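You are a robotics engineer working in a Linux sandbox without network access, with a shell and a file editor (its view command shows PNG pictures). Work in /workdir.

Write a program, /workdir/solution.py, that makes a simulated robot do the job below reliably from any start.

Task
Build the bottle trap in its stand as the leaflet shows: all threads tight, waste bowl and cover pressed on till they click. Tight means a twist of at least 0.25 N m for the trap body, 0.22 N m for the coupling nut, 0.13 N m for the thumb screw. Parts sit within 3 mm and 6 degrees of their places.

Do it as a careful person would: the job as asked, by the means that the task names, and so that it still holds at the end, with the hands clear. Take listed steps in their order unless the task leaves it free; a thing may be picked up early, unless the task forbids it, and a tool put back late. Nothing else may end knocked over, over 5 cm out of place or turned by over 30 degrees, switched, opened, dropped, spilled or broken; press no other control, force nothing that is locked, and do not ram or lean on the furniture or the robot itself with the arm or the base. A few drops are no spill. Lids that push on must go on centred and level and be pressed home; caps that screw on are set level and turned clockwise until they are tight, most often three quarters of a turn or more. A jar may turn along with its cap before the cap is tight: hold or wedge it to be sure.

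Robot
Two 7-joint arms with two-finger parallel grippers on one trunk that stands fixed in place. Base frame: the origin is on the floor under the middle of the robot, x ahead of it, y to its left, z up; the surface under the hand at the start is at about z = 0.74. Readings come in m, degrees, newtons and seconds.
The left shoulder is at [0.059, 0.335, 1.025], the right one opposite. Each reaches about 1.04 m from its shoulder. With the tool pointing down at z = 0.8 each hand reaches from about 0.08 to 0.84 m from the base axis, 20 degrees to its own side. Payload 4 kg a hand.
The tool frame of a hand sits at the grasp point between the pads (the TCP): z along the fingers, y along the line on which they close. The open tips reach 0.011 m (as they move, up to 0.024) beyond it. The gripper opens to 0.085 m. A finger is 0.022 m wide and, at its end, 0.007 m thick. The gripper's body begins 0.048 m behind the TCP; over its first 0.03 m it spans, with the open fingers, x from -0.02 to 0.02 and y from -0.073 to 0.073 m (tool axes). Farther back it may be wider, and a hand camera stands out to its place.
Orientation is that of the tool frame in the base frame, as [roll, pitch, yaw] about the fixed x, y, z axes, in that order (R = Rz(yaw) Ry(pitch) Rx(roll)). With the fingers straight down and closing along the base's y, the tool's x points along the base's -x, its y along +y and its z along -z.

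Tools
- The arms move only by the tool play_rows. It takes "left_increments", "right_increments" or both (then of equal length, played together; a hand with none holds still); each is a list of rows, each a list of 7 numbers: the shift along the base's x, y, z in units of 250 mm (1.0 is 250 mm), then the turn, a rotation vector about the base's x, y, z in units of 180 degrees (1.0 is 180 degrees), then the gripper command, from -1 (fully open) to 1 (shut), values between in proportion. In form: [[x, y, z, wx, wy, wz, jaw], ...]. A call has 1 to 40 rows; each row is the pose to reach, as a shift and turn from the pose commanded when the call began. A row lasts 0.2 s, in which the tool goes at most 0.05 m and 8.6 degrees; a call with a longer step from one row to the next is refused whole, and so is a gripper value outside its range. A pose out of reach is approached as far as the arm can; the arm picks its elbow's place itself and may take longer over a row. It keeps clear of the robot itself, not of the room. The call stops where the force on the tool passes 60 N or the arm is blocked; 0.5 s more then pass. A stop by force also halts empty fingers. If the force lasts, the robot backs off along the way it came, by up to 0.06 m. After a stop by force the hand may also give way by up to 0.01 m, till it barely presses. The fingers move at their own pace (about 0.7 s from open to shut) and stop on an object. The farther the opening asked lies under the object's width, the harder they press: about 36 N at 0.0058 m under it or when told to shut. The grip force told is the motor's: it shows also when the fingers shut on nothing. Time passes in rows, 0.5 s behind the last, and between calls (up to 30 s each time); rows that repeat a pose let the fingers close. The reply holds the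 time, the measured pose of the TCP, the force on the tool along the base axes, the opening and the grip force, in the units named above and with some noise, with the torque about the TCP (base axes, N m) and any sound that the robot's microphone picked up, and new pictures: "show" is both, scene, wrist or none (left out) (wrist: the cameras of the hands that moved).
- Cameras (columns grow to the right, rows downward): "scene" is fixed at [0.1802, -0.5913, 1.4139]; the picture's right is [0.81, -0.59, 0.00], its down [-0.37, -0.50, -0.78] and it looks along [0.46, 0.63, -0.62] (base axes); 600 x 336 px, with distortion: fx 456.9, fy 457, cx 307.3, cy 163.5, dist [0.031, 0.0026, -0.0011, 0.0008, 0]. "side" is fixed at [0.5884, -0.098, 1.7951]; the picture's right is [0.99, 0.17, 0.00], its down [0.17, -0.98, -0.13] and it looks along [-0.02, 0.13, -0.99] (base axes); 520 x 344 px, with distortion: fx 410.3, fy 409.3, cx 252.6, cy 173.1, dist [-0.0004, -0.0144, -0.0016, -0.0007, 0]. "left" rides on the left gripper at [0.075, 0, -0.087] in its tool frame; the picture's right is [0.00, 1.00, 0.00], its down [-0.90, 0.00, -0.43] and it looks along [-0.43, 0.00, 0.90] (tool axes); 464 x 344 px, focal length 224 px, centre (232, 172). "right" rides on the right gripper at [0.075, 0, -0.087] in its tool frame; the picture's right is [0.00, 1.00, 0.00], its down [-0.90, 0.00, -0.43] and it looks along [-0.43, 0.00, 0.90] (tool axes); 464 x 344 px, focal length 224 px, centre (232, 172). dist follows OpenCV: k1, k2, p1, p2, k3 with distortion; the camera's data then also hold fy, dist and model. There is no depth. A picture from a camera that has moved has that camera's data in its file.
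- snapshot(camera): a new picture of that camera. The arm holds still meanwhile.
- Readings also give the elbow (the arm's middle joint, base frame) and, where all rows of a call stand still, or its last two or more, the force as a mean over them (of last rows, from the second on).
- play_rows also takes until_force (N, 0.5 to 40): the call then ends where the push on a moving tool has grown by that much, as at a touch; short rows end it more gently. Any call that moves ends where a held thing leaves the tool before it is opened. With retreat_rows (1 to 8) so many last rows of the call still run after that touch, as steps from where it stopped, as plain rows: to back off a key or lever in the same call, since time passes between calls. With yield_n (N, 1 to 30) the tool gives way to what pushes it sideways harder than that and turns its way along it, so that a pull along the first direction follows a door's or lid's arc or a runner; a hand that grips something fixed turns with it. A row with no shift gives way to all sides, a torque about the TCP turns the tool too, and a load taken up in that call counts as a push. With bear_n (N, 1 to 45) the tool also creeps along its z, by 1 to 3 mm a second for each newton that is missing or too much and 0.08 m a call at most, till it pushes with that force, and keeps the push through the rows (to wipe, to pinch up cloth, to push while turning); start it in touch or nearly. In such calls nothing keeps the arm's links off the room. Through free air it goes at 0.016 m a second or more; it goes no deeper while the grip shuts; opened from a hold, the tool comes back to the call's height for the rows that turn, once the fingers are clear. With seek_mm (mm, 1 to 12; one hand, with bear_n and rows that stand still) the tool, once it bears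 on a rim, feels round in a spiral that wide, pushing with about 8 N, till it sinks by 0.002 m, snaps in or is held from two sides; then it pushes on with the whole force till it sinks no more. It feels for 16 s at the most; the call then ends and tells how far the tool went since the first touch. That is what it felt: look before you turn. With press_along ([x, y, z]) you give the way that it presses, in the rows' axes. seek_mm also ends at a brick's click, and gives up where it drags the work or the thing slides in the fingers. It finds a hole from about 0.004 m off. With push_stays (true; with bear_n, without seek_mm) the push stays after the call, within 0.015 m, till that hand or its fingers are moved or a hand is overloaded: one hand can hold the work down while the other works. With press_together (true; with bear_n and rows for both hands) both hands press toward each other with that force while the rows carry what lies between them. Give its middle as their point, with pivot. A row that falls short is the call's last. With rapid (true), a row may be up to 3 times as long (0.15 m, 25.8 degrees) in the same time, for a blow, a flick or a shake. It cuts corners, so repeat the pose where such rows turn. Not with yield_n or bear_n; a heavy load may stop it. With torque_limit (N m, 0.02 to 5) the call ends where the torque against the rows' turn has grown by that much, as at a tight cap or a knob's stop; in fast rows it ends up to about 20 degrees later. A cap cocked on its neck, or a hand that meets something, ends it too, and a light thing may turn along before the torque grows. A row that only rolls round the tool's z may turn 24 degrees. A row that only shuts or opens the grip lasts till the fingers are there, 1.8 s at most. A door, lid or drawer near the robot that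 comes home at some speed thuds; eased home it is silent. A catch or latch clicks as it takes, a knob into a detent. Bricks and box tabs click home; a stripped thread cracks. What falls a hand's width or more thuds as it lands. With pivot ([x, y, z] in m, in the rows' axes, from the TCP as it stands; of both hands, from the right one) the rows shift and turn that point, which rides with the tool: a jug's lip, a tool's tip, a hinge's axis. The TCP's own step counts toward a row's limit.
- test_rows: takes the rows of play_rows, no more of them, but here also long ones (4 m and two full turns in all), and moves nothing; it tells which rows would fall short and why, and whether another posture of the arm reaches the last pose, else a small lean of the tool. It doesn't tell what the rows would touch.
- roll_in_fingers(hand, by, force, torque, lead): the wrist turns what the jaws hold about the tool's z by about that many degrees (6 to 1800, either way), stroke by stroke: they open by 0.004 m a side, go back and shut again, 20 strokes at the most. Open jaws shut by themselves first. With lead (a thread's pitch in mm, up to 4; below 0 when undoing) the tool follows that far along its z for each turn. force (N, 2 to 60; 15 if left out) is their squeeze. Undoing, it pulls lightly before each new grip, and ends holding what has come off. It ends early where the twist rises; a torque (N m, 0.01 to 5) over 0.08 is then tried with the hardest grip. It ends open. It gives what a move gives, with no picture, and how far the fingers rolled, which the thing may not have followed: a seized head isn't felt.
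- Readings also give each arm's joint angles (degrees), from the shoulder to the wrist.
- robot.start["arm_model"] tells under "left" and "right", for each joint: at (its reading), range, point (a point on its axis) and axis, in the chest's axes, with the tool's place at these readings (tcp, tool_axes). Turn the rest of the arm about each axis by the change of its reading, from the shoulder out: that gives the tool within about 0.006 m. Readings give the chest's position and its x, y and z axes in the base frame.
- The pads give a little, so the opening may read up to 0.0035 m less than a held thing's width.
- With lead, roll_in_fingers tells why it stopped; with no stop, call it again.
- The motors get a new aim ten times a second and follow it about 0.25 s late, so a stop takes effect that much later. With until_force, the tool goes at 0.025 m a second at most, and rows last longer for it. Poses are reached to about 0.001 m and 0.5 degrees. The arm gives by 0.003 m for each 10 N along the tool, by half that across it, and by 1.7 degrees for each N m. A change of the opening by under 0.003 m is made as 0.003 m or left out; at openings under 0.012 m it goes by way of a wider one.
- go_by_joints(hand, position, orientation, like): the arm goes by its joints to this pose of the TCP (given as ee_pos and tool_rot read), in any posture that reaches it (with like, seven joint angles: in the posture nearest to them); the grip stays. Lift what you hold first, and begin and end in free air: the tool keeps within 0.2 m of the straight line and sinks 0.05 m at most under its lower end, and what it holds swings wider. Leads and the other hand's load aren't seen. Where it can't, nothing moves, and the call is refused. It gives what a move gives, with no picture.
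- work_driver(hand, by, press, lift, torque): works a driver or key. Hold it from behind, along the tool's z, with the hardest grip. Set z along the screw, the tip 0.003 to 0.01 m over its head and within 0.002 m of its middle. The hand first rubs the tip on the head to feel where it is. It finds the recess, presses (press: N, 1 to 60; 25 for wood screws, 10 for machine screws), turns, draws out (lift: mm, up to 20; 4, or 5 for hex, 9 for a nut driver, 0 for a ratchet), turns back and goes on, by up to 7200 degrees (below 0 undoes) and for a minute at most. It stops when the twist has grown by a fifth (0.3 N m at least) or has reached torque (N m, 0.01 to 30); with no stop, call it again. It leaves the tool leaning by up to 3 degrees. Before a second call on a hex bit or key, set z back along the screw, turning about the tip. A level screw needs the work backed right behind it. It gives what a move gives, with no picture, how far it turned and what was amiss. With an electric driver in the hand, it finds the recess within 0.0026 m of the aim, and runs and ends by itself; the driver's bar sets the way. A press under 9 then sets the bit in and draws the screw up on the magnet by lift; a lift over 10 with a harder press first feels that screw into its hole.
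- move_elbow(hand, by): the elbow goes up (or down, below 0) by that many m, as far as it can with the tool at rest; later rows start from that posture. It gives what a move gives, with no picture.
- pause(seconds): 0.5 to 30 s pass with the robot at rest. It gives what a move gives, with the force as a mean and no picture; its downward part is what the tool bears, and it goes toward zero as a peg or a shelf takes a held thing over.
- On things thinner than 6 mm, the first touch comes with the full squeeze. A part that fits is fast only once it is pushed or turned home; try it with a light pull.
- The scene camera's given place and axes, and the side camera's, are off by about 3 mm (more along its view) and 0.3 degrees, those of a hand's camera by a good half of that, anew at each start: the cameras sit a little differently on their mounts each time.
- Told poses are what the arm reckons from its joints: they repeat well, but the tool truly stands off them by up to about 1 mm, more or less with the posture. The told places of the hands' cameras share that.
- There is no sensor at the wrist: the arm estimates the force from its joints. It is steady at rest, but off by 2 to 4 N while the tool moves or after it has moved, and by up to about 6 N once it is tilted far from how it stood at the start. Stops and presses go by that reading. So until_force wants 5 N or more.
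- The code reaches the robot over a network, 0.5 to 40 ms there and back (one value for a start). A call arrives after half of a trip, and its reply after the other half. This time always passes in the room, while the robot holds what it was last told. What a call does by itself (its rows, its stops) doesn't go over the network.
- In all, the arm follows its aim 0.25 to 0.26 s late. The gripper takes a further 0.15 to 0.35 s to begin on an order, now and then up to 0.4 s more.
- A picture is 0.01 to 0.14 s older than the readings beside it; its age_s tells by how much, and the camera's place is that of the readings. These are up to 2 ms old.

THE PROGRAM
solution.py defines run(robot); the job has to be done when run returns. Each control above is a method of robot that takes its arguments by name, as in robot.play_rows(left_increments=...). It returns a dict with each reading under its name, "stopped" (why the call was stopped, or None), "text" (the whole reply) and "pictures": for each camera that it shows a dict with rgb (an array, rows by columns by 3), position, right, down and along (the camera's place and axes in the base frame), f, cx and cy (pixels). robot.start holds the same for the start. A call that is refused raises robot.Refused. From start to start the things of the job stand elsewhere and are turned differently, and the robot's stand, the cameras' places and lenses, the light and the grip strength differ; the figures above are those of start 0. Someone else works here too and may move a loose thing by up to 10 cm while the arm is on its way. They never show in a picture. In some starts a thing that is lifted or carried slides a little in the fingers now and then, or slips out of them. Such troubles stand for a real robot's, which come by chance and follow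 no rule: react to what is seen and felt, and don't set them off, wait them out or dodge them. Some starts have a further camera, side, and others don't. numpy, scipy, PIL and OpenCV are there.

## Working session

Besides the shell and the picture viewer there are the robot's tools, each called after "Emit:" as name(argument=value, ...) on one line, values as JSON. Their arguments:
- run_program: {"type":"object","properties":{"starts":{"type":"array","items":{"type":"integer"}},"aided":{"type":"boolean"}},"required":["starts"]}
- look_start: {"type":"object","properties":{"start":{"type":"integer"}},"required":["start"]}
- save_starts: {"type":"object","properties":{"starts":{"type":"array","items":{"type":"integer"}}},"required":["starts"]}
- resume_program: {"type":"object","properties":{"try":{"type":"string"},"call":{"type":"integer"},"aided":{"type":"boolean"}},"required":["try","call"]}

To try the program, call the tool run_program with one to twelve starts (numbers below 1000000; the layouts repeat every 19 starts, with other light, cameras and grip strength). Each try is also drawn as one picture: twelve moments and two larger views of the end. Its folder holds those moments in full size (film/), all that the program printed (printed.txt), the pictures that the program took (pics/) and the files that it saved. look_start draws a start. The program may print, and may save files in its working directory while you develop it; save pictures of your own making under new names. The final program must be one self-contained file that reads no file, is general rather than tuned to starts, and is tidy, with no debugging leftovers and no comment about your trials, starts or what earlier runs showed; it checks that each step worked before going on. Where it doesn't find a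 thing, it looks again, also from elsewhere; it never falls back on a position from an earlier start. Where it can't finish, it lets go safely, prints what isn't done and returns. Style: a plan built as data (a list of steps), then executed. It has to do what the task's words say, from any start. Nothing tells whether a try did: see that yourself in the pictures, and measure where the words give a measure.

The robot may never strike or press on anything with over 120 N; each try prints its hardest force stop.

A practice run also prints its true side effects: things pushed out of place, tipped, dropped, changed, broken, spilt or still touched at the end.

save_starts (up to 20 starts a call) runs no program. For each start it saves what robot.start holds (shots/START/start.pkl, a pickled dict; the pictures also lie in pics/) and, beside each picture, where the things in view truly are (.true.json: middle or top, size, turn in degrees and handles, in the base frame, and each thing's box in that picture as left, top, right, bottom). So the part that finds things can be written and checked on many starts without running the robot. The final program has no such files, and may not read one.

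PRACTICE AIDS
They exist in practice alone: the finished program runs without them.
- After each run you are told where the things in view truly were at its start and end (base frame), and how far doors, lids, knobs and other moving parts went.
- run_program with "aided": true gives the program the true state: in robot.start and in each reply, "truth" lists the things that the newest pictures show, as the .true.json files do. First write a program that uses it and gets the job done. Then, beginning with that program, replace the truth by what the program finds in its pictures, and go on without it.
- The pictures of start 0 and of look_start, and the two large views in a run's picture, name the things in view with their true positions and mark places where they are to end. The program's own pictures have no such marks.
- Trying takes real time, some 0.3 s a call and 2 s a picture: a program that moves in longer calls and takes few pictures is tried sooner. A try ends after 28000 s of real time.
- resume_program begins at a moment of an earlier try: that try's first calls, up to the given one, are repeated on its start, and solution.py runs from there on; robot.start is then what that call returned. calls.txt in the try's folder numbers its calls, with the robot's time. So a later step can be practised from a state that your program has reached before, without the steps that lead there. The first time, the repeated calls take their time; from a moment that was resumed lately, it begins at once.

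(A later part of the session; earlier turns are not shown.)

```bash
cd /workdir; sed -n 200,440p src/g_job.py
```

```text
            return self.ring_grasps(item, pose, anyhow)
        width, grip = item.width * MM, item.grip * MM
        down = heading(-pose[2, :3]) if pose[2, 2] < 0.999 else 0
        spins = [spin for spin in down + SPINS if abs(pose[2, :3] @ turn(EZ, spin)[:, 1]) < 0.1]
        if pose[2, 2] < -0.9:
            width, flipped = item.span(0, item.foot_grip * MM) * MM, frame(turn(EY, 180))
            return [Grasp(flipped @ clasp(width, -item.foot_grip * MM, -spin, pitch).tool, width, 0.3 * abs(pitch))
                    for pitch in FITTING_PITCHES[:7] for spin in spins]
        grasps = [replace(clasp(width, grip, spin, pitch), cost=0.15 * abs(pitch))
                  for pitch in FITTING_PITCHES for spin in spins if is_upright(pose)]
        if pose[2, 2] > 0.97:
            return grasps
        holds = [(width, grip - item.proud * MM, 0), (width, grip, 0.5)]
        if anyhow:
            holds += [(item.span(middle, 12 * MM) * MM, middle - PAD_HALF_WIDTH, 20 * abs(middle - item.height / 2))
                      for middle in np.arange(0, item.height + 2 * MM, 4 * MM)
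                      if item.span(middle, 12 * MM) < item.span(middle, 5 * MM) + 1]
        for width, height, cost in holds:
            middle = apply(pose, EZ * (height + PAD_HALF_WIDTH))
            deepest = middle[2] - self.scene.floor(middle) - 2 * MM
            grasps += [replace(clasp(width, height, down + 180 * (pitch < 0), pitch, deepest),
                               cost=cost + 0.03 * abs(abs(pitch) - (90 if anyhow else 45)))
                       for pitch in (CARRYING_PITCHES if anyhow else RAISING_PITCHES)]
        return grasps

    def choose(self, item, pose, goals, lift=0.0, anyhow=False):
        """The handiest way to take the part from the pose to one of the goals and the lift above it, or None."""
        scene = self.scene
        at_part, at_goal = (scene.relief(item, *scene.built * scene.on_tower(place)) for place in (pose, goals[0]))

        def crowding(relief, place, grasp):
            room = relief.room(apply(place @ grasp.tool, hand_cloud(grasp.opening)))
            return 0.25 * (relief.MARGINS[0] - room) / MM if room else np.inf

        def repeats(hand, grasp):
            return sum(part is item and user is hand and gap(used.tool, grasp.tool)[1] < 20
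                       for part, user, used in self.used_grips)

        options = [(grasp.cost + hand.effort(pose @ grasp.tool) + repeats(hand, grasp), hand, grasp)
                   for grasp in self.grasps(item, pose, anyhow) for hand in self.hands]
        if scene.on_tower(goals[0]):
            options = [option for option in options if option[2].tool[2, 0] > CAMERA_DIP]
        best, least = None, np.inf
        for cost, hand, grasp in sorted(options, key=lambda option: option[0]):
            if cost >= least:
                break
            cost += crowding(at_part, pose, grasp)
            if cost >= least or item.shape.contains(apply(grasp.tool, hand_cloud(grasp.width + JAW_ROOM / 2))).any():
                continue
            efforts = [max(hand.effort(shift(z=height) @ goal @ grasp.tool) for height in (0, lift)) for goal in goals]
            for index in np.argsort(efforts)[:40]:
                total = cost + efforts[index]
                total += crowding(at_goal, goals[index], grasp) if total < least else 0
                if total < least:
                    best, least = Way(total, hand, grasp, goals[index]), total
        return best

    # -- picking up and putting down

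    def pick(self, item, way):
        """Goes to the part, looks again, grips it and lifts it."""
        scene, hand, grasp = self.scene, way.hand, way.grasp
        self.used_grips.append((item, hand, grasp))
        self.park(self.other(hand))
        hand.opening = grasp.opening
        self.travel(hand, scene.poses[item] @ grasp.tool, down=False)
        self.confirm(hand.look(), item)
        tool = scene.poses[item] @ grasp.tool
        hover = apply(scene.poses[item], item.shape.cloud)[:, 2].max() + 20 * MM - apply(tool, hand.cloud())[:, 2].min()
        hand.move(hand.leaned(shift(z=hover) @ tool))
        self.confirm(hand.look(), item, neighbours=False)
        tool = scene.poses[item] @ grasp.tool
        hand.settle(hand.leaned(shift(z=hover - 15 * MM) @ tool))
        if hand.feel(tool, step=4 * MM) and hand.pose[2, 3] > tool[2, 3] + MM:
            raise Trouble(f"the fingers met something beside the {item.name}")
        hand.settle(tool)
        self.last_seen[item] = scene.poses.pop(item)
        hand.grip(item, grasp.width)
        in_hand, middle = inverse(hand.pose) @ self.last_seen[item], EZ * apply(grasp.tool, EZ * tip_reach(grasp.width))[2]
        in_hand[1, 3] += apply(inverse(grasp.tool), middle)[1] - apply(in_hand, middle)[1]
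        hand.held, hand.in_hand = item, in_hand
        hand.rise(0.03, 0.01)

    def check_held(self, hand, view):
        """Measures how the part sits in the fingers."""
        item = hand.held
        if not hand.holds():
            raise Trouble(f"the {item.name} has left the fingers")
        pose, axes = view.tool @ hand.in_hand, view.tool[:3, :3]
        tips = apply(view.tool, EZ * tip_reach(hand.width))
        slides = SLIDES @ [unit(np.cross(axes[:, 1], EZ)), axes[:, 1], -EZ] * MM
        unseen = np.abs(unit(slides) @ unit(tips - view.eye)) > 0.9
        slack = (1, 1, 0.7, 3 if item.soft else 0.3, 0.4, 0.5)
        firm = fit(item.shape, pose, [view], slack, radius=3, axes=axes, centre=tips)
        finds = [(max(agreement(item, firm, [view])[0], CONVINCING) + 0.03, firm)]
        for tilt in (0,) if item is SCREW else (0, 4, -4, 8, -8) if item.soft else (0, 4, -4, 9, -9, 16, -16):
            tilted = turned_about(pose, tips, turn(axes[:, 0 if item.soft else 1], tilt))
            best = np.argmax(agreement(item, tilted, [view], (), slides) - SLIDE_DOUBTS - unseen)
            slid = fit(item.shape, shift(*slides[best]) @ tilted, [view], slack, radius=3, axes=axes, centre=tips)
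            finds.append((agreement(item, slid, [view])[0] - SLIDE_DOUBTS[best] - (0.003 if item.soft else 0.008) * abs(tilt), slid))
        pose = max(finds, key=lambda find: find[0])[1]
        hand.in_hand = inverse(view.tool) @ (keyed(pose, [view]) if item is CUP else pose)

    def withdraw(self, hand):
        """Opens the fingers a little and lifts them clear."""
        if hand.force[2] > 4:
            hand.play([shift(z=0.3 * MM) @ hand.pose])
        if hand.opening < hand.width - MM or hand.width < MM:
            hand.set_opening(hand.width + JAW_ROOM)
        lack = self.scene.relief().lack(apply(hand.aim, hand.cloud()))
        if lack > 0:
            hand.rise(lack + 10 * MM, 0.02)

    def let_go(self, hand, pose=None):
        """Opens the fingers and lifts them over the part, which stays at the pose."""
        self.scene.poses[hand.held] = self.last_seen[hand.held] = hand.load if pose is None else pose
        hand.held = None
        self.withdraw(hand)

    def put_down(self, hand, goal):
        """Sets the held part down at the goal."""
        self.travel(hand, goal @ inverse(hand.in_hand), down=False)
        self.check_held(hand, hand.look())
        tool = goal @ inverse(hand.in_hand)
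        hand.move(hand.leaned(shift(z=12 * MM) @ tool))
        hand.feel(shift(z=-4 * MM) @ tool, 6, 1.5 * MM)
        self.let_go(hand, goal)

    def put_away(self, hand):
        """Finds a place for the held part and sets it down there, the way up that it came."""
        item, relief, cloud = hand.held, self.scene.relief(), hand_cloud(hand.held_width + JAW_ROOM)

        def cost(place):
            tool = place @ inverse(hand.in_hand)
            return hand.effort(tool) - relief.room(apply(tool, cloud)) / MM

        near = self.scene.board[:3, 3] + 0.2 * hand.outward * EY
        self.put_down(hand, min(itertools.islice(self.free_places(item, self.last_seen[item], near), 150), key=cost))

    def free_places(self, item, pose, near):
        """Poses on the board at which the part has room when it is this way up, the nearest to a point first."""
        relief, rest = self.scene.relief(item), frame(pose[:3, :3])
        rest = shift(*-apply(rest, item.shape.middle)[:2], -apply(rest, item.shape.cloud)[:, 2].min()) @ rest
        for spot in self.spots(near):
            for spin in SPINS[::2]:
                place = frame(turn(EZ, spin), spot) @ rest
                points = apply(place, item.shape.samples)
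                if relief.room(points + 2 * MM * EZ) > 10 * MM and self.scene.floor(points).min() > spot[2] - MM:
                    yield place

    def relocate(self, item, drawback, upright=False):
        """Carries a part to a free place with a small drawback, or stands it up there; returns whether it could."""
        pose = self.scene.poses[item]
        if not self.choose(item, pose, [pose], anyhow=True):
            return False
        places = self.free_places(item, np.eye(4) if upright else pose, pose[:3, 3])
        places = ((drawback(place), place) for place in places)
        places = sorted(itertools.islice((pair for pair in places if pair[0] < np.inf), 80), key=lambda pair: pair[0])
        for first in range(0, len(places), 10):
            way = self.choose(item, pose, [place for _, place in places[first:first + 10]], anyhow=True)
            if way:
                self.pick(item, way)
                self.put_down(way.hand, way.goal)
                self.search([item])
                return True
        return False

    def turn_over(self, item):
        """Takes a part that stands on its head by its foot and sets it down with the other hand; returns whether it could."""
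        way = self.choose(item, self.scene.poses[item], [self.scene.poses[item]])
        if way:
            self.pick(item, way)
            self.pass_on(way.hand, self.other(way.hand), item.width * MM, clasp(item.width * MM, item.grip * MM).tool)
            self.last_seen[item] = np.eye(4)
            self.put_away(self.other(way.hand))
            self.scene.fallen.discard(item)
            self.search([item])
        return bool(way)

    def pass_on(self, giver, taker, width, grasp):
        """Holds a part out to the other hand, which takes it from the far end with its fingers crosswise."""
        item, height = giver.held, max(1.1, self.scene.top() + 0.13)
        self.travel(giver, frame(tool_rotation(90 * giver.outward, -90), (0.47, 0.02 * giver.outward, height)))
        self.check_held(giver, giver.look())
        tool = min((giver.load @ frame(turn(EZ, heading(giver.in_hand[0, :3]) + side)) @ grasp for side in (90, -90)),
                   key=lambda tool: taker.effort(tool) - tool[0, 0])
        taker.opening = min(width + 2 * JAW_ROOM, FULL_OPENING)
        self.travel(taker, tool @ shift(z=-0.1))
        taker.settle(tool @ shift(z=-0.04))
        taker.feel(tool, step=4 * MM)
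        taker.grip(item, width)
        taker.held, taker.in_hand, giver.held = item, inverse(taker.pose) @ giver.load, None
        giver.set_opening(giver.width + 2 * JAW_ROOM)
        giver.move(giver.aim @ shift(z=-0.1))
        self.park(giver)

    def gauge(self, hand, place, ledge):
        """Touches the ledge beside a hole with the held part, which tells how far it sticks out of the fingers."""
        tool = shift(z=ledge - place[2, 3]) @ place @ shift(x=6 * MM) @ inverse(hand.in_hand)
        hand.settle(hand.leaned(shift(z=15 * MM) @ tool))
        if not hand.feel(shift(z=-8 * MM) @ tool, 6, 1.5 * MM):
            raise Trouble(f"the {hand.held.name} does not reach down as far as it should")
        hand.in_hand = hand.in_hand @ shift(z=ledge - hand.load[2, 3])
        hand.rise(3 * MM)

    def lower(self, hand, place, rim, nudges, press_on):
        """Lowers the held part by feel, with each nudge in turn; returns whether it got to its place."""
        home = place[2, 3] + min(15 * MM, (rim - place[2, 3]) / 2)
        for nudge in nudges:
            tool = place @ nudge @ inverse(hand.in_hand)
            hand.settle(hand.leaned(shift(z=rim + 2.5 * MM - place[2, 3]) @ tool))
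            hand.feel(shift(z=-press_on) @ tool, step=2 * MM)
            if hand.load[2, 3] < home:
                return True
            hand.rise(rim + 3 * MM - hand.load[2, 3], 0.01)
        return False

    def line_up(self, hand, goal, rim, find_base):
        """Looks at the held part and at the rim from beside it, then brings the part over the rim."""
        def hover(base):
            return shift(z=rim + 8 * MM - (base @ goal)[2, 3]) @ base @ goal @ inverse(hand.in_hand)

        over = hover(find_base())
        aside = shift(*(-55 * MM * unit(over[:3, 0] * (1, 1, 0)))) @ over
        lack = max(self.scene.relief(*self.scene.built).lack(apply(aside, hand.cloud())), 10 * MM)
        if gap(hand.aim, over)[0] < 0.02:
            hand.move(hand.leaned(shift(z=lack) @ over))
            hand.move(hand.leaned(shift(z=lack) @ aside))
        else:
            self.travel(hand, shift(z=lack) @ aside)
        view = hand.look()
        self.check_held(hand, view)
        base = find_base([view], [(hand.held.shape, view.tool @ hand.in_hand)])
        hand.move(hand.leaned(shift(z=lack) @ hover(base)))
        hand.move(hand.leaned(hover(base)))
        return base @ goal
```

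```bash
cd /workdir; cat src/h_build.py src/i_plan.py
```

```text
# ---------------------------------------------------------------- building

STIFFNESS = 1.5 / MM     # newtons of push for each metre that the aim lies below the hand
WEDGING = 26 * MM        # an aim this much lower bears down with some 23 N and firms the grip on the thumb screw
STROKE = 270.0
OUTLET_HEADING = -73.0   # in the stand; three turns and a bit later the outlet points as in the leaflet


class Misplaced(Trouble):
    """A close look has shown that a part is not in its place."""


class Builder(Handler):
    """The skills that the plan calls for."""

    # -- the tower in the stand

    def seat(self, item, spin=0.0, above=0.0):
        return self.scene.stand @ frame(turn(EZ, spin), EZ * (item.seat + above) * MM)

    def spin(self, pose):
        return heading(pose[:3, 0]) - heading(self.scene.stand[:3, 0])

    def rim(self, step):
        return self.scene.stand[2, 3] + step.rim * MM

    def nearest_hand(self):
        return min(self.hands, key=lambda hand: np.linalg.norm(hand.shoulder - self.scene.stand[:3, 3]))

    def find_tower(self, guide, views=(), load=()):
        """The stand's pose; with pictures, the tower is first moved to where they show the guide."""
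        scene = self.scene
        if not views:
            return scene.stand
        others = [*scene.others(), *load]
        stand_shows = guide is STAND or max(view.shown(STAND, scene.stand, others) for view in views) > 0.3
        if stand_shows:
            score, stand = track(STAND, scene.stand, views, others, 8 * MM, (5, 5, 0.3, 0.05, 0.05, 3))
            if score < CONVINCING:
                raise TowerMoved("the stand is not where it was")
            if guide is STAND or np.greater(gap(stand, scene.stand), (2 * MM, 2)).any():
                scene.move_tower(stand)
        if guide is not STAND:
            pose, others = scene.poses[guide], [*scene.others(guide), *load]
            topmost = [(item.shape, scene.poses[item]) for item in {guide, *scene.built[-3:]}]
            found = clearest(topmost, views, 4 * MM, load) @ pose
            found = fit(guide.shape, found, views, (1, 1, 0.3, 0.05, 0.05, 0.05), others, 2)
            if not stand_shows and agreement(guide, found, views, others)[0] < 0.35 * scene.scores[guide]:
                raise TowerMoved(f"the {guide.name} is not where it was")
            scene.move_tower(shift(*(found - pose)[:2, 3]) @ scene.stand)
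        return scene.stand

    def refind_tower(self):
        scene, spot = self.scene, self.scene.stand[:3, 3]
        load = [(item.shape, inverse(scene.stand) @ scene.poses[item]) for item in scene.built]
        score, stand = find_slab(STAND, self.look_round(self.nearest_hand(), spot), ground_grid(spot, (0.2, 0.2), 4 * MM), load)
        if score < CONVINCING:
            raise TowerMoved("the stand is not to be seen")
        scene.move_tower(stand)

    def look_at_tower(self, hand, height):
        """Takes slanting pictures of the tower from three sides, between the open fingers."""
        self.park(self.other(hand))
        hand.opening, views = FULL_OPENING, []
        over = frame(DOWN, (*self.scene.stand[:2, 3], height + 35 * MM))
        for roll in np.array([120, 0, -120]) * np.copysign(1, hand.posture(hand.aim)[2]):
            self.travel(hand, hand.rolled(over, roll) @ shift(x=50 * MM))
            views.append(hand.look())
        return views

    def inspect(self, hand, item):
        """Whether a picture shows the part in the tower as the scene has it."""
        scene, view = self.scene, hand.look()
        pose, others = scene.poses[item], scene.others(item)
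        found = fit(item.shape, pose, [view], (2, 2, 3, 3, 3, 3), others)
        score = agreement(item, found, [view], others)[0]
        return score > 0.55 * scene.scores[item] and gap(found, pose)[0] < 2.5 * MM and angle_between(found[:3, 2], EZ) < 3

    def examine(self, hand, step):
        """Finds out whether the step's part is in its place, hangs on the tower or is not there at all."""
        item, scene = step.part, self.scene
        scene.poses[item] = self.seat(item, above=step.rim - item.seat)
        try:
            views = self.look_at_tower(hand, self.rim(step) + item.height)
        finally:
            del scene.poses[item]
        self.find_tower(step.guide, views)
        seat, others, options = self.seat(item, self.spin(self.last_seen[item]), item.proud), scene.others(), []
        radius, travel = item.shape.cloud[:, 1].max(), self.rim(step) - seat[2, 3]
        for tilt, side in [(0, 0), *itertools.product((5, 11, 19, 30, 42), range(0, 360, 30))]:
            hinge = turn(EZ, side)
            pose = seat @ turned_about(np.eye(4), radius * hinge[:, 0], turn(hinge[:, 1], tilt))
            moves = np.array([seat[:3, :3] @ hinge @ (aside * MM, 0, up) for aside in ((-8, -4, 0, 4) if tilt > 15 else (0,))
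                              for up in np.arange(0, max(travel - radius * np.radians(tilt), 0) + 3 * MM, 2 * MM)])
            scores = agreement(item, pose, views, others, moves)
            options.append((scores.max() + 0.05 * (tilt == 0), shift(*moves[scores.argmax()]) @ pose))
        poses = [fit(item.shape, pose, views, (1.5, 1.5, 2, 3, 3, 3), others)
                 for _, pose in sorted(options, key=lambda option: -option[0])[:3]]
        score, pose = max(((agreement(item, pose, views, others)[0] * (1.12 if pose is seat else 1), pose)
                           for pose in (seat, *poses)), key=lambda find: find[0])
        if score < 0.5 * scene.scores[item]:
            return
        if pose[2, 3] + radius * np.radians(angle_between(pose[:3, 2], EZ)) < seat[2, 3] + (4 if item.soft else 2.5) * MM:
            scene.built.append(item)
            pose = seat
        scene.poses[item] = pose

    # -- putting parts in

    def place(self, step):
        """Puts a part in its place in the tower."""
        item, scene = step.part, self.scene
        if item in scene.built:
            return
        if item not in scene.poses:
            self.search([item])
        if item.is_ring and scene.on_tower(scene.poses[item]):
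            hand = self.level_ring(step)
        else:
            hand, goal = self.fetch(step)
            (self.drop_over if item.soft else self.insert)(hand, goal, step)
        if item.is_ring or item is SCREW or not self.inspect(hand, item):
            self.examine(hand, step)
        else:
            scene.built.append(item)
        if item not in scene.built:
            raise Misplaced(f"the {item.name} does not sit right")

    def way_in(self, step, pose):
        """The way by which the step's part gets from this pose to its place, or None."""
        item = step.part
        spins = {CUP: SPINS[::4], BODY: [OUTLET_HEADING]}.get(item, SPINS)
        goals = [self.seat(item, spin, item.proud + step.early) for spin in spins]
        return self.choose(item, pose, goals, self.rim(step) + 8 * MM - goals[0][2, 3])

    def make_way(self, step):
        """Stands the step's part up or moves it to where it can be taken, or else its nearest neighbour farther off."""
        scene, part = self.scene, step.part
        spot, to_be_raised = scene.poses[part][:3, 3], part is not SCREW and not part.is_ring and not is_upright(scene.poses[part])

        def to_tower(place):
            return getattr(self.way_in(step, place), "cost", np.inf)

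        def to_its_foot(place):
            foot = (*apply(place, part.shape.middle)[:2], scene.board[2, 3])
            return getattr(self.choose(part, place, [frame(turn(EZ, spin), foot) for spin in SPINS]), "cost", np.inf)

        def distance(item):
            return np.linalg.norm(apply(scene.poses[item], item.shape.samples) - spot, axis=1).min()

        if scene.poses[part][2, 2] < -0.9:
            if self.turn_over(part):
                return
        elif (to_be_raised and self.relocate(part, to_tower, upright=True)
              or self.relocate(part, to_its_foot if to_be_raised else to_tower)):
            return
        if not scene.on_tower(scene.poses[part]):
            self.search([part])
            if np.linalg.norm(scene.poses[part][:3, 3] - spot) > 3 * MM:
                return
        for item in sorted((item for item in scene.poses if item is not part and item not in scene.built), key=distance):
            if distance(item) < 0.15 and self.relocate(
                    item, lambda place: 0 if np.linalg.norm(place[:3, 3] - spot) > 0.19 else np.inf):
                return
        raise Trouble(f"no hand can get at the {part.name}")

    def fetch(self, step):
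        """Picks the step's part up; returns the hand and the part's place in the stand's frame."""
        item, scene = step.part, self.scene
        for _ in range(6):
            way = self.way_in(step, scene.poses[item])
            if way:
                self.pick(item, way)
                return way.hand, inverse(scene.stand) @ way.goal
            self.make_way(step)
        raise Trouble(f"no hand can get at the {item.name}")

    def insert(self, hand, goal, step):
        """Takes the held part to its place and lets go; where it sticks, it is lined up anew, then nudged about."""
        item, rim, find_base = step.part, self.rim(step), partial(self.find_tower, step.guide)
        for nudges in (NUDGES[:1], NUDGES[:1], KEY_NUDGES * (item is CUP) + NUDGES[1:5], NUDGES[5:]):
            place, mouth = self.line_up(hand, goal, rim, find_base), rim
            if step.ledge:
                mouth = self.scene.stand[2, 3] + step.ledge * MM
                self.gauge(hand, place, mouth)
            if self.lower(hand, place, mouth, nudges, 0 if step.early else 4 * MM):
                return self.let_go(hand, frame(turn(EZ, heading(hand.load[:3, 0])), place[:3, 3] - step.early * MM * EZ))
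            hand.rise(rim + 8 * MM - hand.load[2, 3], 0.01)
        raise Trouble(f"the {item.name} does not go in")

    def drop_over(self, hand, goal, step):
        """Lets a rubber ring go with the finger tips just above the rim."""
        item, rim = step.part, self.rim(step)
        place = self.line_up(hand, goal, rim, partial(self.find_tower, step.guide))
        self.check_held(hand, hand.look())
        tool = place @ inverse(hand.in_hand)
        tool = shift(z=rim + 0.5 * MM - apply(tool, hand_cloud(hand.held_width))[:, 2].min()) @ tool
        hand.settle(shift(z=(item.grip + 1.5) * MM) @ tool)
        hand.settle(tool)
        self.let_go(hand)

    def level_ring(self, step):
        """Pins the sides of a hanging ring to the rim, turns it level, draws its high side over the edge and down."""
        item, seat, pose = step.part, self.seat(step.part), self.scene.poses[step.part]
        outside, pose = np.ptp(item.shape.cloud[:, 0]), frame(pose[:3, :3], (*seat[:2, 3], pose[2, 3]))
        hinge = unit(np.cross(pose[:3, 2], EZ))
        rot = turn(hinge, angle_between(pose[:3, 2], EZ)) @ pose[:3, :3]
        level = frame(rot, pose[:3, 3] + MM * EZ + 2.5 * MM * np.cross(hinge, EZ))
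        options = [(hand, pinch(outside, -1.5 * MM, heading(hinge @ pose[:3, :3]) + side, pitch).tool, abs(pitch))
                   for hand in self.hands for side in (90, -90) for pitch in range(-45, 46, 5)]
        hand, grasp, _ = min(options, key=lambda option: 0.1 * option[2] + sum(
            option[0].effort(place @ option[1]) for place in (pose, level)))
        self.park(self.other(hand))
        hand.opening = outside + JAW_ROOM
        self.travel(hand, shift(z=self.rim(step) + 0.03 - pose[2, 3]) @ pose @ grasp)
        hand.feel(pose @ grasp, step=4 * MM)
        hand.settle(pose @ grasp)
        hand.set_opening(outside - 3 * MM)
        hand.play([blend(pose, level, share) @ grasp for share in np.arange(1, 9) / 8])
        lowest = min(level[2, 3], max(seat[2, 3] + 2.5 * MM, level[2, 3] - 15 * MM))
        hand.feel(frame(rot, (*seat[:2, 3], lowest)) @ grasp, 12, 1.5 * MM)
        hand.set_opening(outside + JAW_ROOM)
        self.withdraw(hand)
        return hand

    # -- pressing and screwing

    def reach_for(self, hand, item, roll):
        """Brings the open fingers round a part in the tower; returns the pose in which they are to close."""
        scene, grasp = self.scene, clasp(item.width * MM, item.grip * MM).tool
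        hand.opening = item.width * MM + JAW_ROOM
        self.travel(hand, shift(z=item.height - item.grip * MM + 25 * MM) @ hand.rolled(scene.poses[item] @ grasp, roll))
        self.find_tower(item, [hand.look()], [(HAND_BULK, self.other(hand).pose)])
        tool = hand.rolled(scene.poses[item] @ grasp, roll)
        hand.settle(hand.leaned(shift(z=item.height - item.grip * MM + 5 * MM) @ tool))
        if hand.feel(tool) and hand.pose[2, 3] > tool[2, 3] + 2 * MM:
            raise Trouble(f"the fingers met something beside the {item.name}")
        return tool

    def press(self, step):
        """Pushes a part down, a little harder each time, until it clicks."""
        item, hand = step.part, self.nearest_hand()
        self.park(self.other(hand))
        tool = self.reach_for(hand, item, np.clip(hand.posture(hand.aim)[2], -90, 90))
        hand.settle(tool)
        hand.grip(item, item.width * MM)
        light = hand.force[2]
        while not hand.clicked and hand.force[2] - light < step.push and hand.aim[2, 3] > tool[2, 3] - 0.035:
            hand.play([shift(z=-2.5 * MM) @ hand.aim] * 3)
        self.withdraw(hand)
        if not hand.clicked:
            raise Trouble(f"the {item.name} did not click")
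        hand.clicked, self.scene.poses[item] = False, self.seat(item)

    @contextmanager
    def steadying(self, hand):
        """Holds the waste bowl from the side, the camera above the fingers, while something else is done."""
        scene = self.scene

        def hold(yaw):
            rot = tool_rotation(yaw, -90)
            return frame(rot, apply(scene.poses[BOWL], EZ * 20 * MM) - 8 * MM * rot[:, 2])

        yaw = min(hand.outward * np.arange(60, 165, 15), key=lambda yaw: hand.effort(hold(yaw)))
        self.park(self.other(hand))
        hand.opening = 0.075
        self.travel(hand, hold(yaw) @ shift(z=-0.08))
        self.find_tower(FIBRE_WASHER, [hand.look()])
        try:
            hand.settle(hold(yaw) @ shift(z=-0.04))
            hand.feel(hold(yaw), step=4 * MM)
            hand.grip(BOWL, 0.05)
            yield
        finally:
            self.withdraw(self.other(hand))
            hand.set_opening(0.075)
            hand.move(hand.aim @ shift(z=-0.08))

    def screw(self, step):
        """Turns a part clockwise, stroke by stroke, until it has twice borne well over the twist that it needs."""
        hand, proofs = self.nearest_hand(), 0
        self.park(self.other(hand))
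        self.reach_for(hand, step.part, -STROKE / 2)
        for _ in range(16):
            proofs += self.stroke(hand, step) > 1.3 * step.torque
            if proofs == 2:
                break
        self.withdraw(hand)
        if proofs < 2 or self.degrees_left(step) > 180:
            raise Trouble(f"the {step.part.name} is not tight")

    def wring(self, step):
        """Runs a thin screw in, then bears down and turns on until it has three times borne the twist that it needs."""
        item, hand, proofs = step.part, self.nearest_hand(), 0
        self.park(self.other(hand))
        with self.steadying(self.other(hand)):
            self.reach_for(hand, item, -STROKE / 2)
            for _ in range(int(np.ceil(self.degrees_left(step) / STROKE - 0.01))):
                self.bear_and_roll(hand, step, 1.5 * MM, 20)
            for _ in range(8):
                self.bear_and_roll(hand, step, WEDGING, 8)
                proofs += self.bears_twist(hand, step)
                if proofs == 3:
                    break
        self.withdraw(hand)
        if not proofs:
            raise Trouble(f"the {item.name} is not tight")

    def take_hold(self, hand, item, roll):
        """Rolls the open fingers back round a part in the tower and grips it; returns the pose in which they closed."""
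        start = hand.rolled(self.scene.poses[item] @ clasp(item.width * MM, item.grip * MM).tool, roll)
        hand.roll(roll - hand.posture(hand.aim)[2], 20)
        hand.settle(start)
        hand.grip(item, item.width * MM)
        return start

    def note_turn(self, step, degrees):
        """Takes it that the step's part has gone this far down its thread."""
        spin, left = self.spin(self.scene.poses[step.part]) - degrees, max(0.0, self.degrees_left(step) - degrees)
        self.scene.poses[step.part] = self.seat(step.part, spin, left / 360 * step.lead)

    def bear_and_roll(self, hand, step, depth, pace):
        """One whole stroke, aimed this much lower, at this many degrees a row; the fingers slip where the part stops."""
        start = self.take_hold(hand, step.part, -STROKE / 2)
        hand.play([shift(z=-depth) @ start] * 2)
        stopped = hand.roll(STROKE, pace)
        hand.play([shift(z=(start - hand.pose)[2, 3]) @ hand.pose] * 2)
        hand.set_opening(step.part.width * MM + JAW_ROOM)
        if stopped:
            raise Trouble(f"the {step.part.name} could not be turned ({stopped})")
        self.note_turn(step, STROKE)

    def bears_twist(self, hand, step):
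        """Whether the twist that the part needs can be put on it."""
        self.take_hold(hand, step.part, 0)
        hand.read(hand.robot.roll_in_fingers(hand=hand.side, by=120, force=60, torque=step.torque, lead=step.lead))
        hand.aim, tight = hand.pose, "torque asked" in (hand.reply["stopped"] or "")
        hand.set_opening(step.part.width * MM + JAW_ROOM)
        return tight

    def degrees_left(self, step):
        return 360 * (self.scene.poses[step.part] - self.seat(step.part))[2, 3] / MM / step.lead

    def stroke(self, hand, step):
        """Turns back, grips, turns on and lets go; returns the twist that the part bore at the end."""
        item, left = step.part, self.degrees_left(step)
        length, start = min(STROKE, left + 90), self.take_hold(hand, item, -STROKE / 2)
        fast, slack, held = np.clip(left - 60, 0, length), hand.torque[2], None

        def bear(share):
            hand.play([shift(z=-share * step.push / STIFFNESS) @ hand.pose] * 2)

        bear(0.3)
        stopped = hand.roll(fast, 20, torque_limit=0.6)
        if fast < length and not stopped:
            bear(1)
            stopped = hand.roll(length - fast, 2.5, torque_limit=1.5 * step.torque)
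        if stopped or length > left:
            bear(1)
            for _ in range(10):
                hand.play([hand.aim @ frame(turn(EZ, 1.5))] * 3)
                if hand.torque[2] - slack > 2.1 * step.torque:
                    break
            held = hand.torque[2]
        self.note_turn(step, (heading(start[:3, 0]) - heading(hand.pose[:3, 0]) + 20) % 360 - 20)
        hand.play([hand.pose])
        hand.set_opening(item.width * MM + JAW_ROOM)
        return 0.0 if held is None else held - hand.torque[2]

    # -- troubles

    def clear_hands(self):
        """Puts down what the hands hold and takes them out of the way."""
        for hand in sorted(self.hands, key=lambda hand: (hand.holds(), hand.pose[2, 2])):
            hand.rest()
            hand.aim = hand.pose
            if hand.holds():
                self.put_away(hand)
            if hand.held:
                self.scene.fallen.add(hand.held)
                self.last_seen[hand.held], hand.held = hand.load, None
            self.withdraw(hand)
            self.park(hand)

    def recover(self, step, trouble):
        """Clears the hands and finds the tower, and a part that got lost over it, again."""
        self.clear_hands()
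        if isinstance(trouble, TowerMoved):
            self.refind_tower()
        pose = self.scene.poses.get(step.part, self.last_seen.get(step.part))
        if step.part not in self.scene.built and self.scene.on_tower(pose) and not isinstance(trouble, Misplaced):
            self.examine(self.nearest_hand(), step)
# ---------------------------------------------------------------- the plan

@dataclass(frozen=True)
class Step:
    """One step of the leaflet (lengths in mm)."""

    skill: object
    part: Item
    guide: Item = None       # the piece on which the part is lined up
    rim: float = 0.0         # height above the board of what the part has to pass
    ledge: float = 0.0       # and of the ledge round its hole, where that lies deeper
    early: float = 0.0       # how far above its seat the fingers let go of it
    lead: float = 0.0        # of the thread
    torque: float = 0.0      # N m from which the thread is tight
    push: float = 0.0        # N to bear down with


PLAN = [
    Step(Builder.place, CUP, guide=STAND, rim=34),
    Step(Builder.place, SIEVE, guide=CUP, rim=78),
    Step(Builder.place, SEAL, guide=CUP, rim=88),
    Step(Builder.place, BODY, guide=CUP, rim=88),
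    Step(Builder.screw, BODY, lead=2, torque=0.25, push=24),
    Step(Builder.place, PIPE, guide=BODY, rim=141),
    Step(Builder.place, WASHER, guide=PIPE, rim=196),
    Step(Builder.place, SLIP_RING, guide=PIPE, rim=196),
    Step(Builder.place, NUT, guide=PIPE, rim=196),
    Step(Builder.screw, NUT, lead=2, torque=0.22, push=22),
    Step(Builder.place, BOWL, guide=PIPE, rim=196),
    Step(Builder.press, BOWL, push=35),
    Step(Builder.place, GASKET, guide=BOWL, rim=226),
    Step(Builder.place, FIBRE_WASHER, guide=BOWL, rim=226),
    Step(Builder.place, STRAINER, guide=BOWL, rim=227, early=4.5),
    Step(Builder.place, SCREW, guide=STRAINER, rim=230, ledge=213.4),
    Step(Builder.wring, SCREW, lead=1, torque=0.13),
    Step(Builder.place, COVER, guide=SCREW, rim=245),
    Step(Builder.press, COVER, push=35),
]
ATTEMPTS = 8


def persist(robot, action, recover=lambda trouble: None):
    """Does something, recovering from troubles and trying again; returns the last trouble if it never works."""
    trouble = None
    for _ in range(ATTEMPTS):
        try:
            if trouble:
                recover(trouble)
            action()
            return None
        except (Trouble, robot.Refused) as error:
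            trouble = error
    return trouble


def run(robot):
    builder, todo = Builder(robot), list(PLAN)
    trouble = persist(robot, builder.survey)
    while todo and not trouble:
        step = todo[0]
        trouble = persist(robot, partial(step.skill, builder, step), partial(builder.recover, step))
        todo = todo if trouble else todo[1:]
    if builder.scene:
        persist(robot, builder.clear_hands)
    if trouble:
        print(f"Stopped: {trouble}. Not done:", ", ".join(f"{step.skill.__name__} the {step.part.name}" for step in todo))
    else:
        print("The bottle trap is built.")
```

```bash
cd /workdir; cat log.py y4.py mk3.sh sm.sh lg.sh ex.sh lib.py edit.py
```

```text
# ---- dev logging
import pickle,time,traceback,sys
np.set_printoptions(suppress=True,precision=2,linewidth=220)
TRUTH={};LOG=open('log.txt','w');CLK=[0,0];VIEWS=[];DEPTH=[0]
def log(*a): print('%4d %6.1f'%(CLK[1],CLK[0]),'  '*DEPTH[0],*a,file=LOG,flush=True)
class Spy:
    def __init__(s,r):
        s._r=r;s.start=r.start;s.Refused=r.Refused
        for t in r.start.get('truth') or []: TRUTH[t['name']]=t
    def __getattr__(s,n):
        f=getattr(s._r,n)
        def g(**k):
            o=f(**k);CLK[1]+=1;CLK[0]=o.get('clock',CLK[0])
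            for t in o.get('truth') or []: TRUTH[t['name']]=t
            ex=[l for l in o.get('text','').split('\n') if l.startswith('heard')]
            if o.get('stopped') or ex or n=='move_elbow': log('!',n,str(o.get('stopped'))[:110],*ex)
            return o
        return g
def mm(P): return np.round(P[:3,3]*1000,1)
def tstr(it):
    t=TRUTH.get({'stand':'trap stand'}.get(it.name,it.name))
    if not t: return ''
    c=np.array(t['centre'])
    if it is BODY and t['tilt']<20: c=c-turn(EZ,t['yaw'])[:,0]*0.02
    return 'TRUE %s yaw %s tilt %s z %s'%(np.round(c[:2]*1000),t['yaw'],t['tilt'],t['foot_top_z'])
def pstr(P): return '%s yaw %.1f tilt %.1f'%(mm(P),heading(P[:3,0]),angle_between(P[:3,2],EZ))
def hstr(h): return '%s %s F%s T%s w %.1f g %.0f'%(h.side[0],mm(h.pose),h.force,h.torque,h.width*1000,h.squeeze)
def wrapm(cls,name,before=None,after=None):
    f=getattr(cls,name)
    def g(*a,**k):
        if before: log(name,before(*a,**k))
        DEPTH[0]+=1
        try: r=f(*a,**k)
        finally: DEPTH[0]-=1
        if after:
            m=after(r,*a,**k)
            if m: log(name+':',m)
        return r
    setattr(cls,name,g)
LAST={}
_track,_agree,_fit=track,agreement,fit
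def track(item,*a,**k):
    r=_track(item,*a,**k);LAST[item.name]=r;return r
def agreement(item,*a,**k):
    r=_agree(item,*a,**k);LAST['score']=r;return r
def fit(*a,**k):
    r=_fit(*a,**k);LAST['fit']=r;return r
def _look(r,h):
    VIEWS.append(dict(side=h.side,call=CLK[1],rgb=np.uint8(h.robot._last['rgb']) if 0 else None,told=r.told,tool=r.tool,w=r.opening,mount=h.mount,tint=h.tint,f=r.focal,c=r.centre,truth=dict(TRUTH),
      held=h.held and h.held.name,in_hand=h.in_hand,poses={i.name:p for i,p in BUILDER[0].scene.poses.items()} if BUILDER[0].scene else {},stand=BUILDER[0].scene and BUILDER[0].scene.stand,board=BUILDER[0].scene and BUILDER[0].scene.board))
    return ''
BUILDER=[None]
wrapm(Handler,'__init__',after=lambda r,s,rb:BUILDER.__setitem__(0,s))
wrapm(Arm,'look',after=_look)
wrapm(Handler,'survey',after=lambda r,s:'\n'+'\n'.join('      %-14s %.2f %s %s'%(i.name,s.scene.scores[i],pstr(p),tstr(i)) for i,p in s.scene.poses.items())+'\n stand '+pstr(s.scene.stand)+tstr(STAND))
wrapm(Handler,'feel_board',after=lambda r,s,h,v:'%s %.2f'%(h.side,h.correction[2]*1000))
wrapm(Handler,'search',before=lambda s,i:[x.name for x in i],after=lambda r,s,i:[(x.name,pstr(s.scene.poses[x]),tstr(x)) for x in i])
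wrapm(Handler,'confirm',after=lambda r,s,v,i,**k:'%.2f/%.2f %s %s'%(LAST.get(i.name,[0])[0],s.scene.scores[i],pstr(s.scene.poses[i]),tstr(i)))
wrapm(Handler,'pick',before=lambda s,i,w:'%s %s pitch %.0f w %.0f cost %.1f posture %s -> %s'%(i.name,w.hand.side,angle_between(w.grasp.tool[:3,2],-EZ),w.grasp.width*1000,w.cost,np.array(w.hand.posture(s.scene.poses[i]@w.grasp.tool)),np.array(w.hand.posture(w.goal@w.grasp.tool))))
wrapm(Handler,'check_held',before=None,after=lambda r,s,h,v:'in hand %s axis %s | %s %s'%(mm(h.in_hand),h.in_hand[:3,2]*57.3,pstr(v.tool@h.in_hand),tstr(h.held)))
wrapm(Handler,'let_go',before=lambda s,h,p=None:' part '+pstr(h.pose@h.in_hand))
wrapm(Arm,'settle',after=lambda r,h,g:SET.append((CLK[1],gap(h.pose,g)[0]*1000)));SET=[]
wrapm(Handler,'turn_over',before=lambda s,i:'#### '+i.name)
wrapm(Builder,'level_ring',before=lambda *a:'')
wrapm(Handler,'relocate',before=lambda s,i,*a,**k:(i.name,k))
wrapm(Arm,'feel',after=lambda r,h,g,*a,**k:(r or h.held) and '%s %s goal %s %s'%(r,hstr(h),mm(g),'foot %.1f'%((h.pose@h.in_hand)[2,3]*1000) if h.held else ''))
wrapm(Builder,'find_tower',after=lambda r,s,g,v=None,o=():v and 'shown %.2f stand %.2f yaw %.1f/%s | %s %.2f %s %s'%(v[0].shown(STAND,r,[*s.scene.others(),*o]),LAST.get('stand',[0])[0],heading(r[:3,0]),TRUTH.get('trap stand',{}).get('yaw'),g.name,_agree(g,LAST['fit'],v,[*s.scene.others(g),*o])[0],pstr(LAST['fit']),tstr(g)))
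wrapm(Builder,'inspect',after=lambda r,s,h,i:'%s %.2f %s vs %s %s'%(r,LAST['score'][0],pstr(LAST['fit']),mm(s.scene.poses[i]),tstr(i)))
wrapm(Builder,'stroke',after=lambda r,s,h,st:'twist %.2f left %.0f %s yaw %.1f'%(r,s.degrees_left(st),hstr(h),heading(h.pose[:3,0])))
wrapm(Builder,'examine',after=lambda r,s,h,st:'%s %.2f/%.2f %s %s'%(st.part in s.scene.built,LAST['score'][0],s.scene.scores[st.part],pstr(s.scene.poses[st.part]) if st.part in s.scene.poses else 'ABSENT',tstr(st.part)))
wrapm(Builder,'recover',before=lambda s,st,t:'#### '+repr(t))
wrapm(Builder,'put_away',before=lambda s,h:h.held.name)
wrapm(Arm,'grip',after=lambda r,h,i,w:i not in BUILDER[0].scene.built and hstr(h))
STATES={}
def snap(b,st):
    sc=b.scene;nm=lambda d:{i.name:v for i,v in d.items()}
    STATES[CLK[1]]=dict(step=[i for i,s in enumerate(PLAN) if s is st][0],board=sc.board,stand=sc.stand,poses=nm(sc.poses),scores=nm(sc.scores),built=[i.name for i in sc.built],backdrop=np.float16(sc.backdrop),last=nm(b.last_seen),
        hands=[{k:getattr(h,k) for k in ('correction','mount','tint','aim','opening','clicked','held_width')} for h in b.hands],start={k:v for k,v in START[0].items() if k not in('pictures','truth','text')})
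    return '==== '+st.part.name
def restore(b,S):
    BY={p.name:p for p in PARTS};nm=lambda d:{BY[i]:v for i,v in d.items()}
    sc=b.scene=Scene(S['board'],S['stand']);sc.poses,sc.scores,sc.built,sc.backdrop,b.last_seen=nm(S['poses']),nm(S['scores']),[BY[n] for n in S['built']],np.float64(S['backdrop']),nm(S['last'])
    for h,d in zip(b.hands,S['hands']): h.__dict__.update(d)
START=[None];RESUME=None
_follow=Arm.follow
def follow(h,poses):
    try: _follow(h,poses)
    except Trouble as e:
        k=int(np.argmin([gap(h.pose,p)[0] for p in poses]))
        log('SHORT',hstr(h),'near',k,len(poses),mm(poses[k]),'gap',np.array(gap(h.pose,poses[k]))*(1000,1),'posture',np.array(h.posture(poses[k])),'last',mm(poses[-1]),np.array(h.posture(poses[-1])),'q',h.joints,'elbow',h.elbow,'z',h.pose[:3,2],[l for l in h.reply['text'].split('\n') if not l.startswith(('clock','left','right','chest','truth'))][:3]);raise
Arm.follow=follow
wrapm(Builder,'bear_and_roll',after=lambda r,s,h,st,p,pc:'push %.0f left %.0f %s %s'%(p*1000,s.degrees_left(st),hstr(h),tyaw(h,'thumb screw','waste strainer','waste bowl') if p>0.005 else ''))
wrapm(Builder,'bears_twist',after=lambda r,s,h,st:str(r))
wrapm(Builder,'wring',before=lambda s,st:str(tyaw(s.hands[0],'thumb screw','waste strainer','waste bowl')))
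PLAN=[replace(st,skill=Builder.wring) if st.skill.__name__=='wring' else st for st in PLAN]
def tyaw(hand,*names):
    if not TRUTH: return ''
    o=hand.robot.snapshot(camera='scene')
    return [TRUTH[n]['yaw'] for n in names]
for n in ('place','press','screw','wring'):
    old=getattr(Builder,n);wrapm(Builder,n,before=snap);getattr(Builder,n).__name__=n
    PLAN=[replace(st,skill=getattr(Builder,n)) if st.skill is old else st for st in PLAN]
_run=run
def run(robot):
    global PLAN
    try:
        if RESUME:
            o=robot.pause(seconds=0.5);robot.start.update({**RESUME['start'],**o});PLAN0=PLAN
            def survey(b): restore(b,RESUME);[h.rest() for h in b.hands]
            Handler.survey=survey;_snap=RESUME['step']
            for i in range(_snap): PLAN[i]=replace(PLAN[i],skill=lambda *a:None)
        START[0]=robot.start;_run(Spy(robot))
    except Exception as e:
        log(traceback.format_exc());print('EXC',repr(e))
    finally: log('settle',np.round([e for _,e in SET],1));pickle.dump(VIEWS,open('views.pkl','wb'));pickle.dump(STATES,open('states.pkl','wb'))
ATTEMPTS=6
import random
RNG=random.Random();DROP={'t':None,'done':set(),'p':0.45}
_grip=Arm.grip
def grip(h,item,width):
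    _grip(h,item,width);DROP['t']=None
    if item not in BUILDER[0].scene.built and item not in DROP['done']:
        DROP['done'].add(item)
        if RNG.random()<DROP['p']: DROP['t']=CLK[0]+RNG.uniform(1,16)
Arm.grip=grip
_play=Arm.play
def play(h,poses,**o):
    if h.held and h.holds() and DROP['t'] and CLK[0]+0.2*len(poses)+0.5>DROP['t']:
        k=int(np.clip((DROP['t']-CLK[0])/0.2-1,0,len(poses)-1));DROP['t']=None
        rows=list(h.rows(h.aim,poses[:k+3][:36]))
        for r in rows[k:]: r[6]=float(1-2*min(h.width+0.008,0.085)/FULL_OPENING)
        h.read(h.robot.play_rows(**{h.side+'_increments':rows},**o));h.aim=h.pose
        log('#### DROP',h.held.name,'foot',mm(h.load),'from tower %.0f'%(np.linalg.norm((h.load-BUILDER[0].scene.stand)[:2,3])*1000))
        _play(h,[h.aim]);return 'the held thing left the tool'
    return _play(h,poses,**o)
Arm.play=play
#!/bin/bash
(for f in src/*.py; do cat $f; echo; echo; done; cat log.py "$@") > solution.py
#!/bin/bash
# usage: sm.sh RUN[_startS] : troubles of each start
for d in runs/$1*; do echo "== $d: $(tail -1 $d/calls.txt | cut -d' ' -f1,2) | $(tail -1 $d/printed.txt | cut -c1-60)"; grep -a '####\|relocate\|Traceback\|search:\|examine:' $d/log.txt | grep -av 'recover.*(the held thing left the tool)' | sed -E 's/^ *([0-9]+) +[0-9.]+ +/\1 /; s/recover #### //; s/Trouble|the (left|right) hand did not arrive|stopped in row [0-9]+|; the commanded pose.*|[()]|'"'"'//g; s/ +/ /g' | cut -c1-${W:-135} | head -${N:-40}; done
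#!/bin/bash
# usage: lg.sh RUN [from-regex] : shows the log
f=$(ls -d runs/$1*/ | head -1)log.txt
if [ -n "$2" ]; then sed -n "/$2/,\$p" $f; else cat $f; fi | grep -v 'the force on the tool changed' | grep -v 'move_elbow None' | grep -v '^    \(try\|[~ ]*\^\)' | cut -c1-${W:-230}
#!/bin/bash
# usage: ex.sh RUN_startS from to [width]
awk -v a=$2 -v b=$3 '$1>=a && $1<=b' runs/$1/log.txt | grep -av 'force on the tool changed\|move_elbow None' | cut -c1-${4:-190}
import glob as _g
for _f in sorted(_g.glob('/workdir/src/*.py')): exec(compile(open(_f).read(),_f,'exec'))
import json,pickle,time
np.set_printoptions(suppress=True,precision=3,linewidth=220)
BYNAME={p.name:p for p in PARTS};BYNAME['trap stand']=STAND;BYNAME['trap parts board']=BOARD
def truth_of(s):
    d={}
    for f in _g.glob(f'/workdir/shots/{s%19}/pics/*.true.json'):
        for t in json.load(open(f))['things']: d[t['name']]=t
    return d
def true_pose(t):
    it=BYNAME[t['name']];c=np.array(t['centre'])
    if it is BOARD: return frame(turn(EZ,t['yaw']+90),[c[0],c[1],t['foot_top_z'][0]+0.016])
    if it is STAND: return frame(turn(EZ,t['yaw']+90),[c[0],c[1],t['foot_top_z'][0]])
    if t['tilt']>20: return None
    R=turn(EZ,t['yaw']+(90 if it is CUP else 0))
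    if it is BODY: c=c-R[:,0]*0.02
    return frame(R,[c[0],c[1],t['foot_top_z'][0]])
def load005(s):
    D=pickle.load(open(f'/workdir/runs/005_start{s}/views.pkl','rb'))
    return D['truth'],[(v['side'],v['tag'],View(v['pic'],frame(v['R'],v['p']),v['w'],np.eye(4))) for v in D['views']]
def drawon(view,items,scale=2,crop=None,mask=False):
    im=np.clip(view.raw[:,:,::-1],0,255).astype(np.uint8)
    if mask: im[~view.free]=im[~view.free]//2+np.array([60,0,0],np.uint8)
    im=cv2.resize(im,None,fx=scale,fy=scale,interpolation=cv2.INTER_CUBIC)
    for sh,P in items:
        uv=view.project(apply(P,view.outline(sh,P,pixels=5/scale)[0]))
        for q in (uv+0.5)*scale-0.5: cv2.circle(im,(int(round(q[0])),int(round(q[1]))),0 if scale<2.5 else 1,(255,0,255),-1)
    if crop is not None: im=im[int(crop[1]*scale):int(crop[3]*scale),int(crop[0]*scale):int(crop[2]*scale)]
    return im[::-1,::-1].copy()
def grid(ims,cols,out='/workdir/v/a.png'):
    h=max(i.shape[0] for i in ims);w=max(i.shape[1] for i in ims)
    ims=[cv2.copyMakeBorder(i,0,h-i.shape[0],0,w-i.shape[1],0) for i in ims]
    while len(ims)%cols: ims.append(np.zeros_like(ims[0]))
    cv2.imwrite(out,np.vstack([np.hstack(ims[i:i+cols]) for i in range(0,len(ims),cols)]))
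def six(P): return np.r_[P[:3,3]*1000,rotation_vector(P[:3,:3])]
def loadv(path):
    D=pickle.load(open(_g.glob(f'/workdir/runs/{path}/views.pkl')[0],'rb'))
    return D['truth'],[(v['side'],v['tag'],View(v['pic'],frame(v['R'],v['p']),v['w'],np.eye(4))) for v in D['views']]
def loadrun(run):
    d=(_g.glob(f'/workdir/runs/{run}/')+_g.glob(f'/workdir/runs/{run}*/'))[0];V=pickle.load(open(d+'views.pkl','rb'))
    fs=[f for f in sorted(_g.glob(d+'pics/*.png'),key=lambda f:int(f.split('/')[-1].split('_')[0])) if not f.split('/')[-1].startswith('000_') and 'scene' not in f]
    assert len(fs)==len(V),(len(fs),len(V))
    for v,f in zip(V,fs): v['file']=f
    return V
def mkview(v):
    t=v['told'];pic=dict(rgb=cv2.imread(v['file'])[:,:,::-1],right=t[:3,0],down=t[:3,1],along=t[:3,2],position=t[:3,3],f=v['f'],cx=v['c'][0]+0.5,cy=v['c'][1]+0.5)
    return View(pic,v['tool'],v['w'],v['mount'],v['tint'])
def others_of(v,*wo): return [(BYNAME[n].shape,p) for n,p in v['poses'].items() if n not in [i.name for i in wo]]
def around(view,point,half=60):
    u=view.project(np.array(point));u=np.clip(u,half,view.size-half);return (u[0]-half,u[1]-half,u[0]+half,u[1]+half)
def rundir(s): return _g.glob(f'/workdir/runs/04[56]_start{s}/')[0]
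class FakeRobot:
    def __init__(s,start): s.start=start
def load_scene(s):
    D=pickle.load(open(rundir(s)+'scene.pkl','rb'))
    b=Builder(FakeRobot(D['start']));sc=Scene(D['board'],D['stand']);sc.backdrop=D['backdrop']
    sc.poses={BYNAME[n]:p for n,p in D['poses'].items()};sc.scores={BYNAME[n]:p for n,p in D['scores'].items()};b.scene=sc
    return b
def survey_views(run):
    V=loadrun(run)[:10];views={'left':[],'right':[]}
    for v in V: views[v['side']].append(mkview({**v,'mount':np.eye(4),'tint':None}))
    return V,views
def recal(run):
    V,views=survey_views(run);board,stand=V[-1]['board'],V[-1]['stand'];board,stand=V[2]['board'],V[2]['stand'];found=[];mounts={}
    for side in views:
        mounts[side],poses=calibrate(views[side],[(BOARD.shape,board),(STAND.shape,stand)]);found.append(poses)
    board,stand=(blend(*pair,0.5) for pair in zip(*found))
    return V,views,mounts,found,Scene(board,stand)
def runof(s): return rundir(s).split('/')[-2]
def resurvey(s):
    V,views=survey_views(runof(s));b=load_scene(s);b.scene=Scene(V[2]['board'],V[2]['stand'])
    b.find_board=lambda:{h:views[h.side][:1] for h in b.hands}
    b.look_round=lambda h,p:views[h.side][1:]
    b.feel_board=lambda *a:None
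    b.search=lambda items:print('MISSING',[i.name for i in items])
    b.survey();return b,V,views
s=None;path=None
def edit(p):
    global s,path
    if path: open(path,'w').write(s)
    path=p and ('/workdir/'+p if p=='log.py' else '/workdir/src/'+p);s=path and open(path).read()
def rep(a,b):
    global s
    assert a in s,a
    s=s.replace(a,b)
def between(a,b,new):
    global s
    i=s.index(a);j=s.index(b,i) if b else len(s);s=s[:i]+new+s[j:]
```

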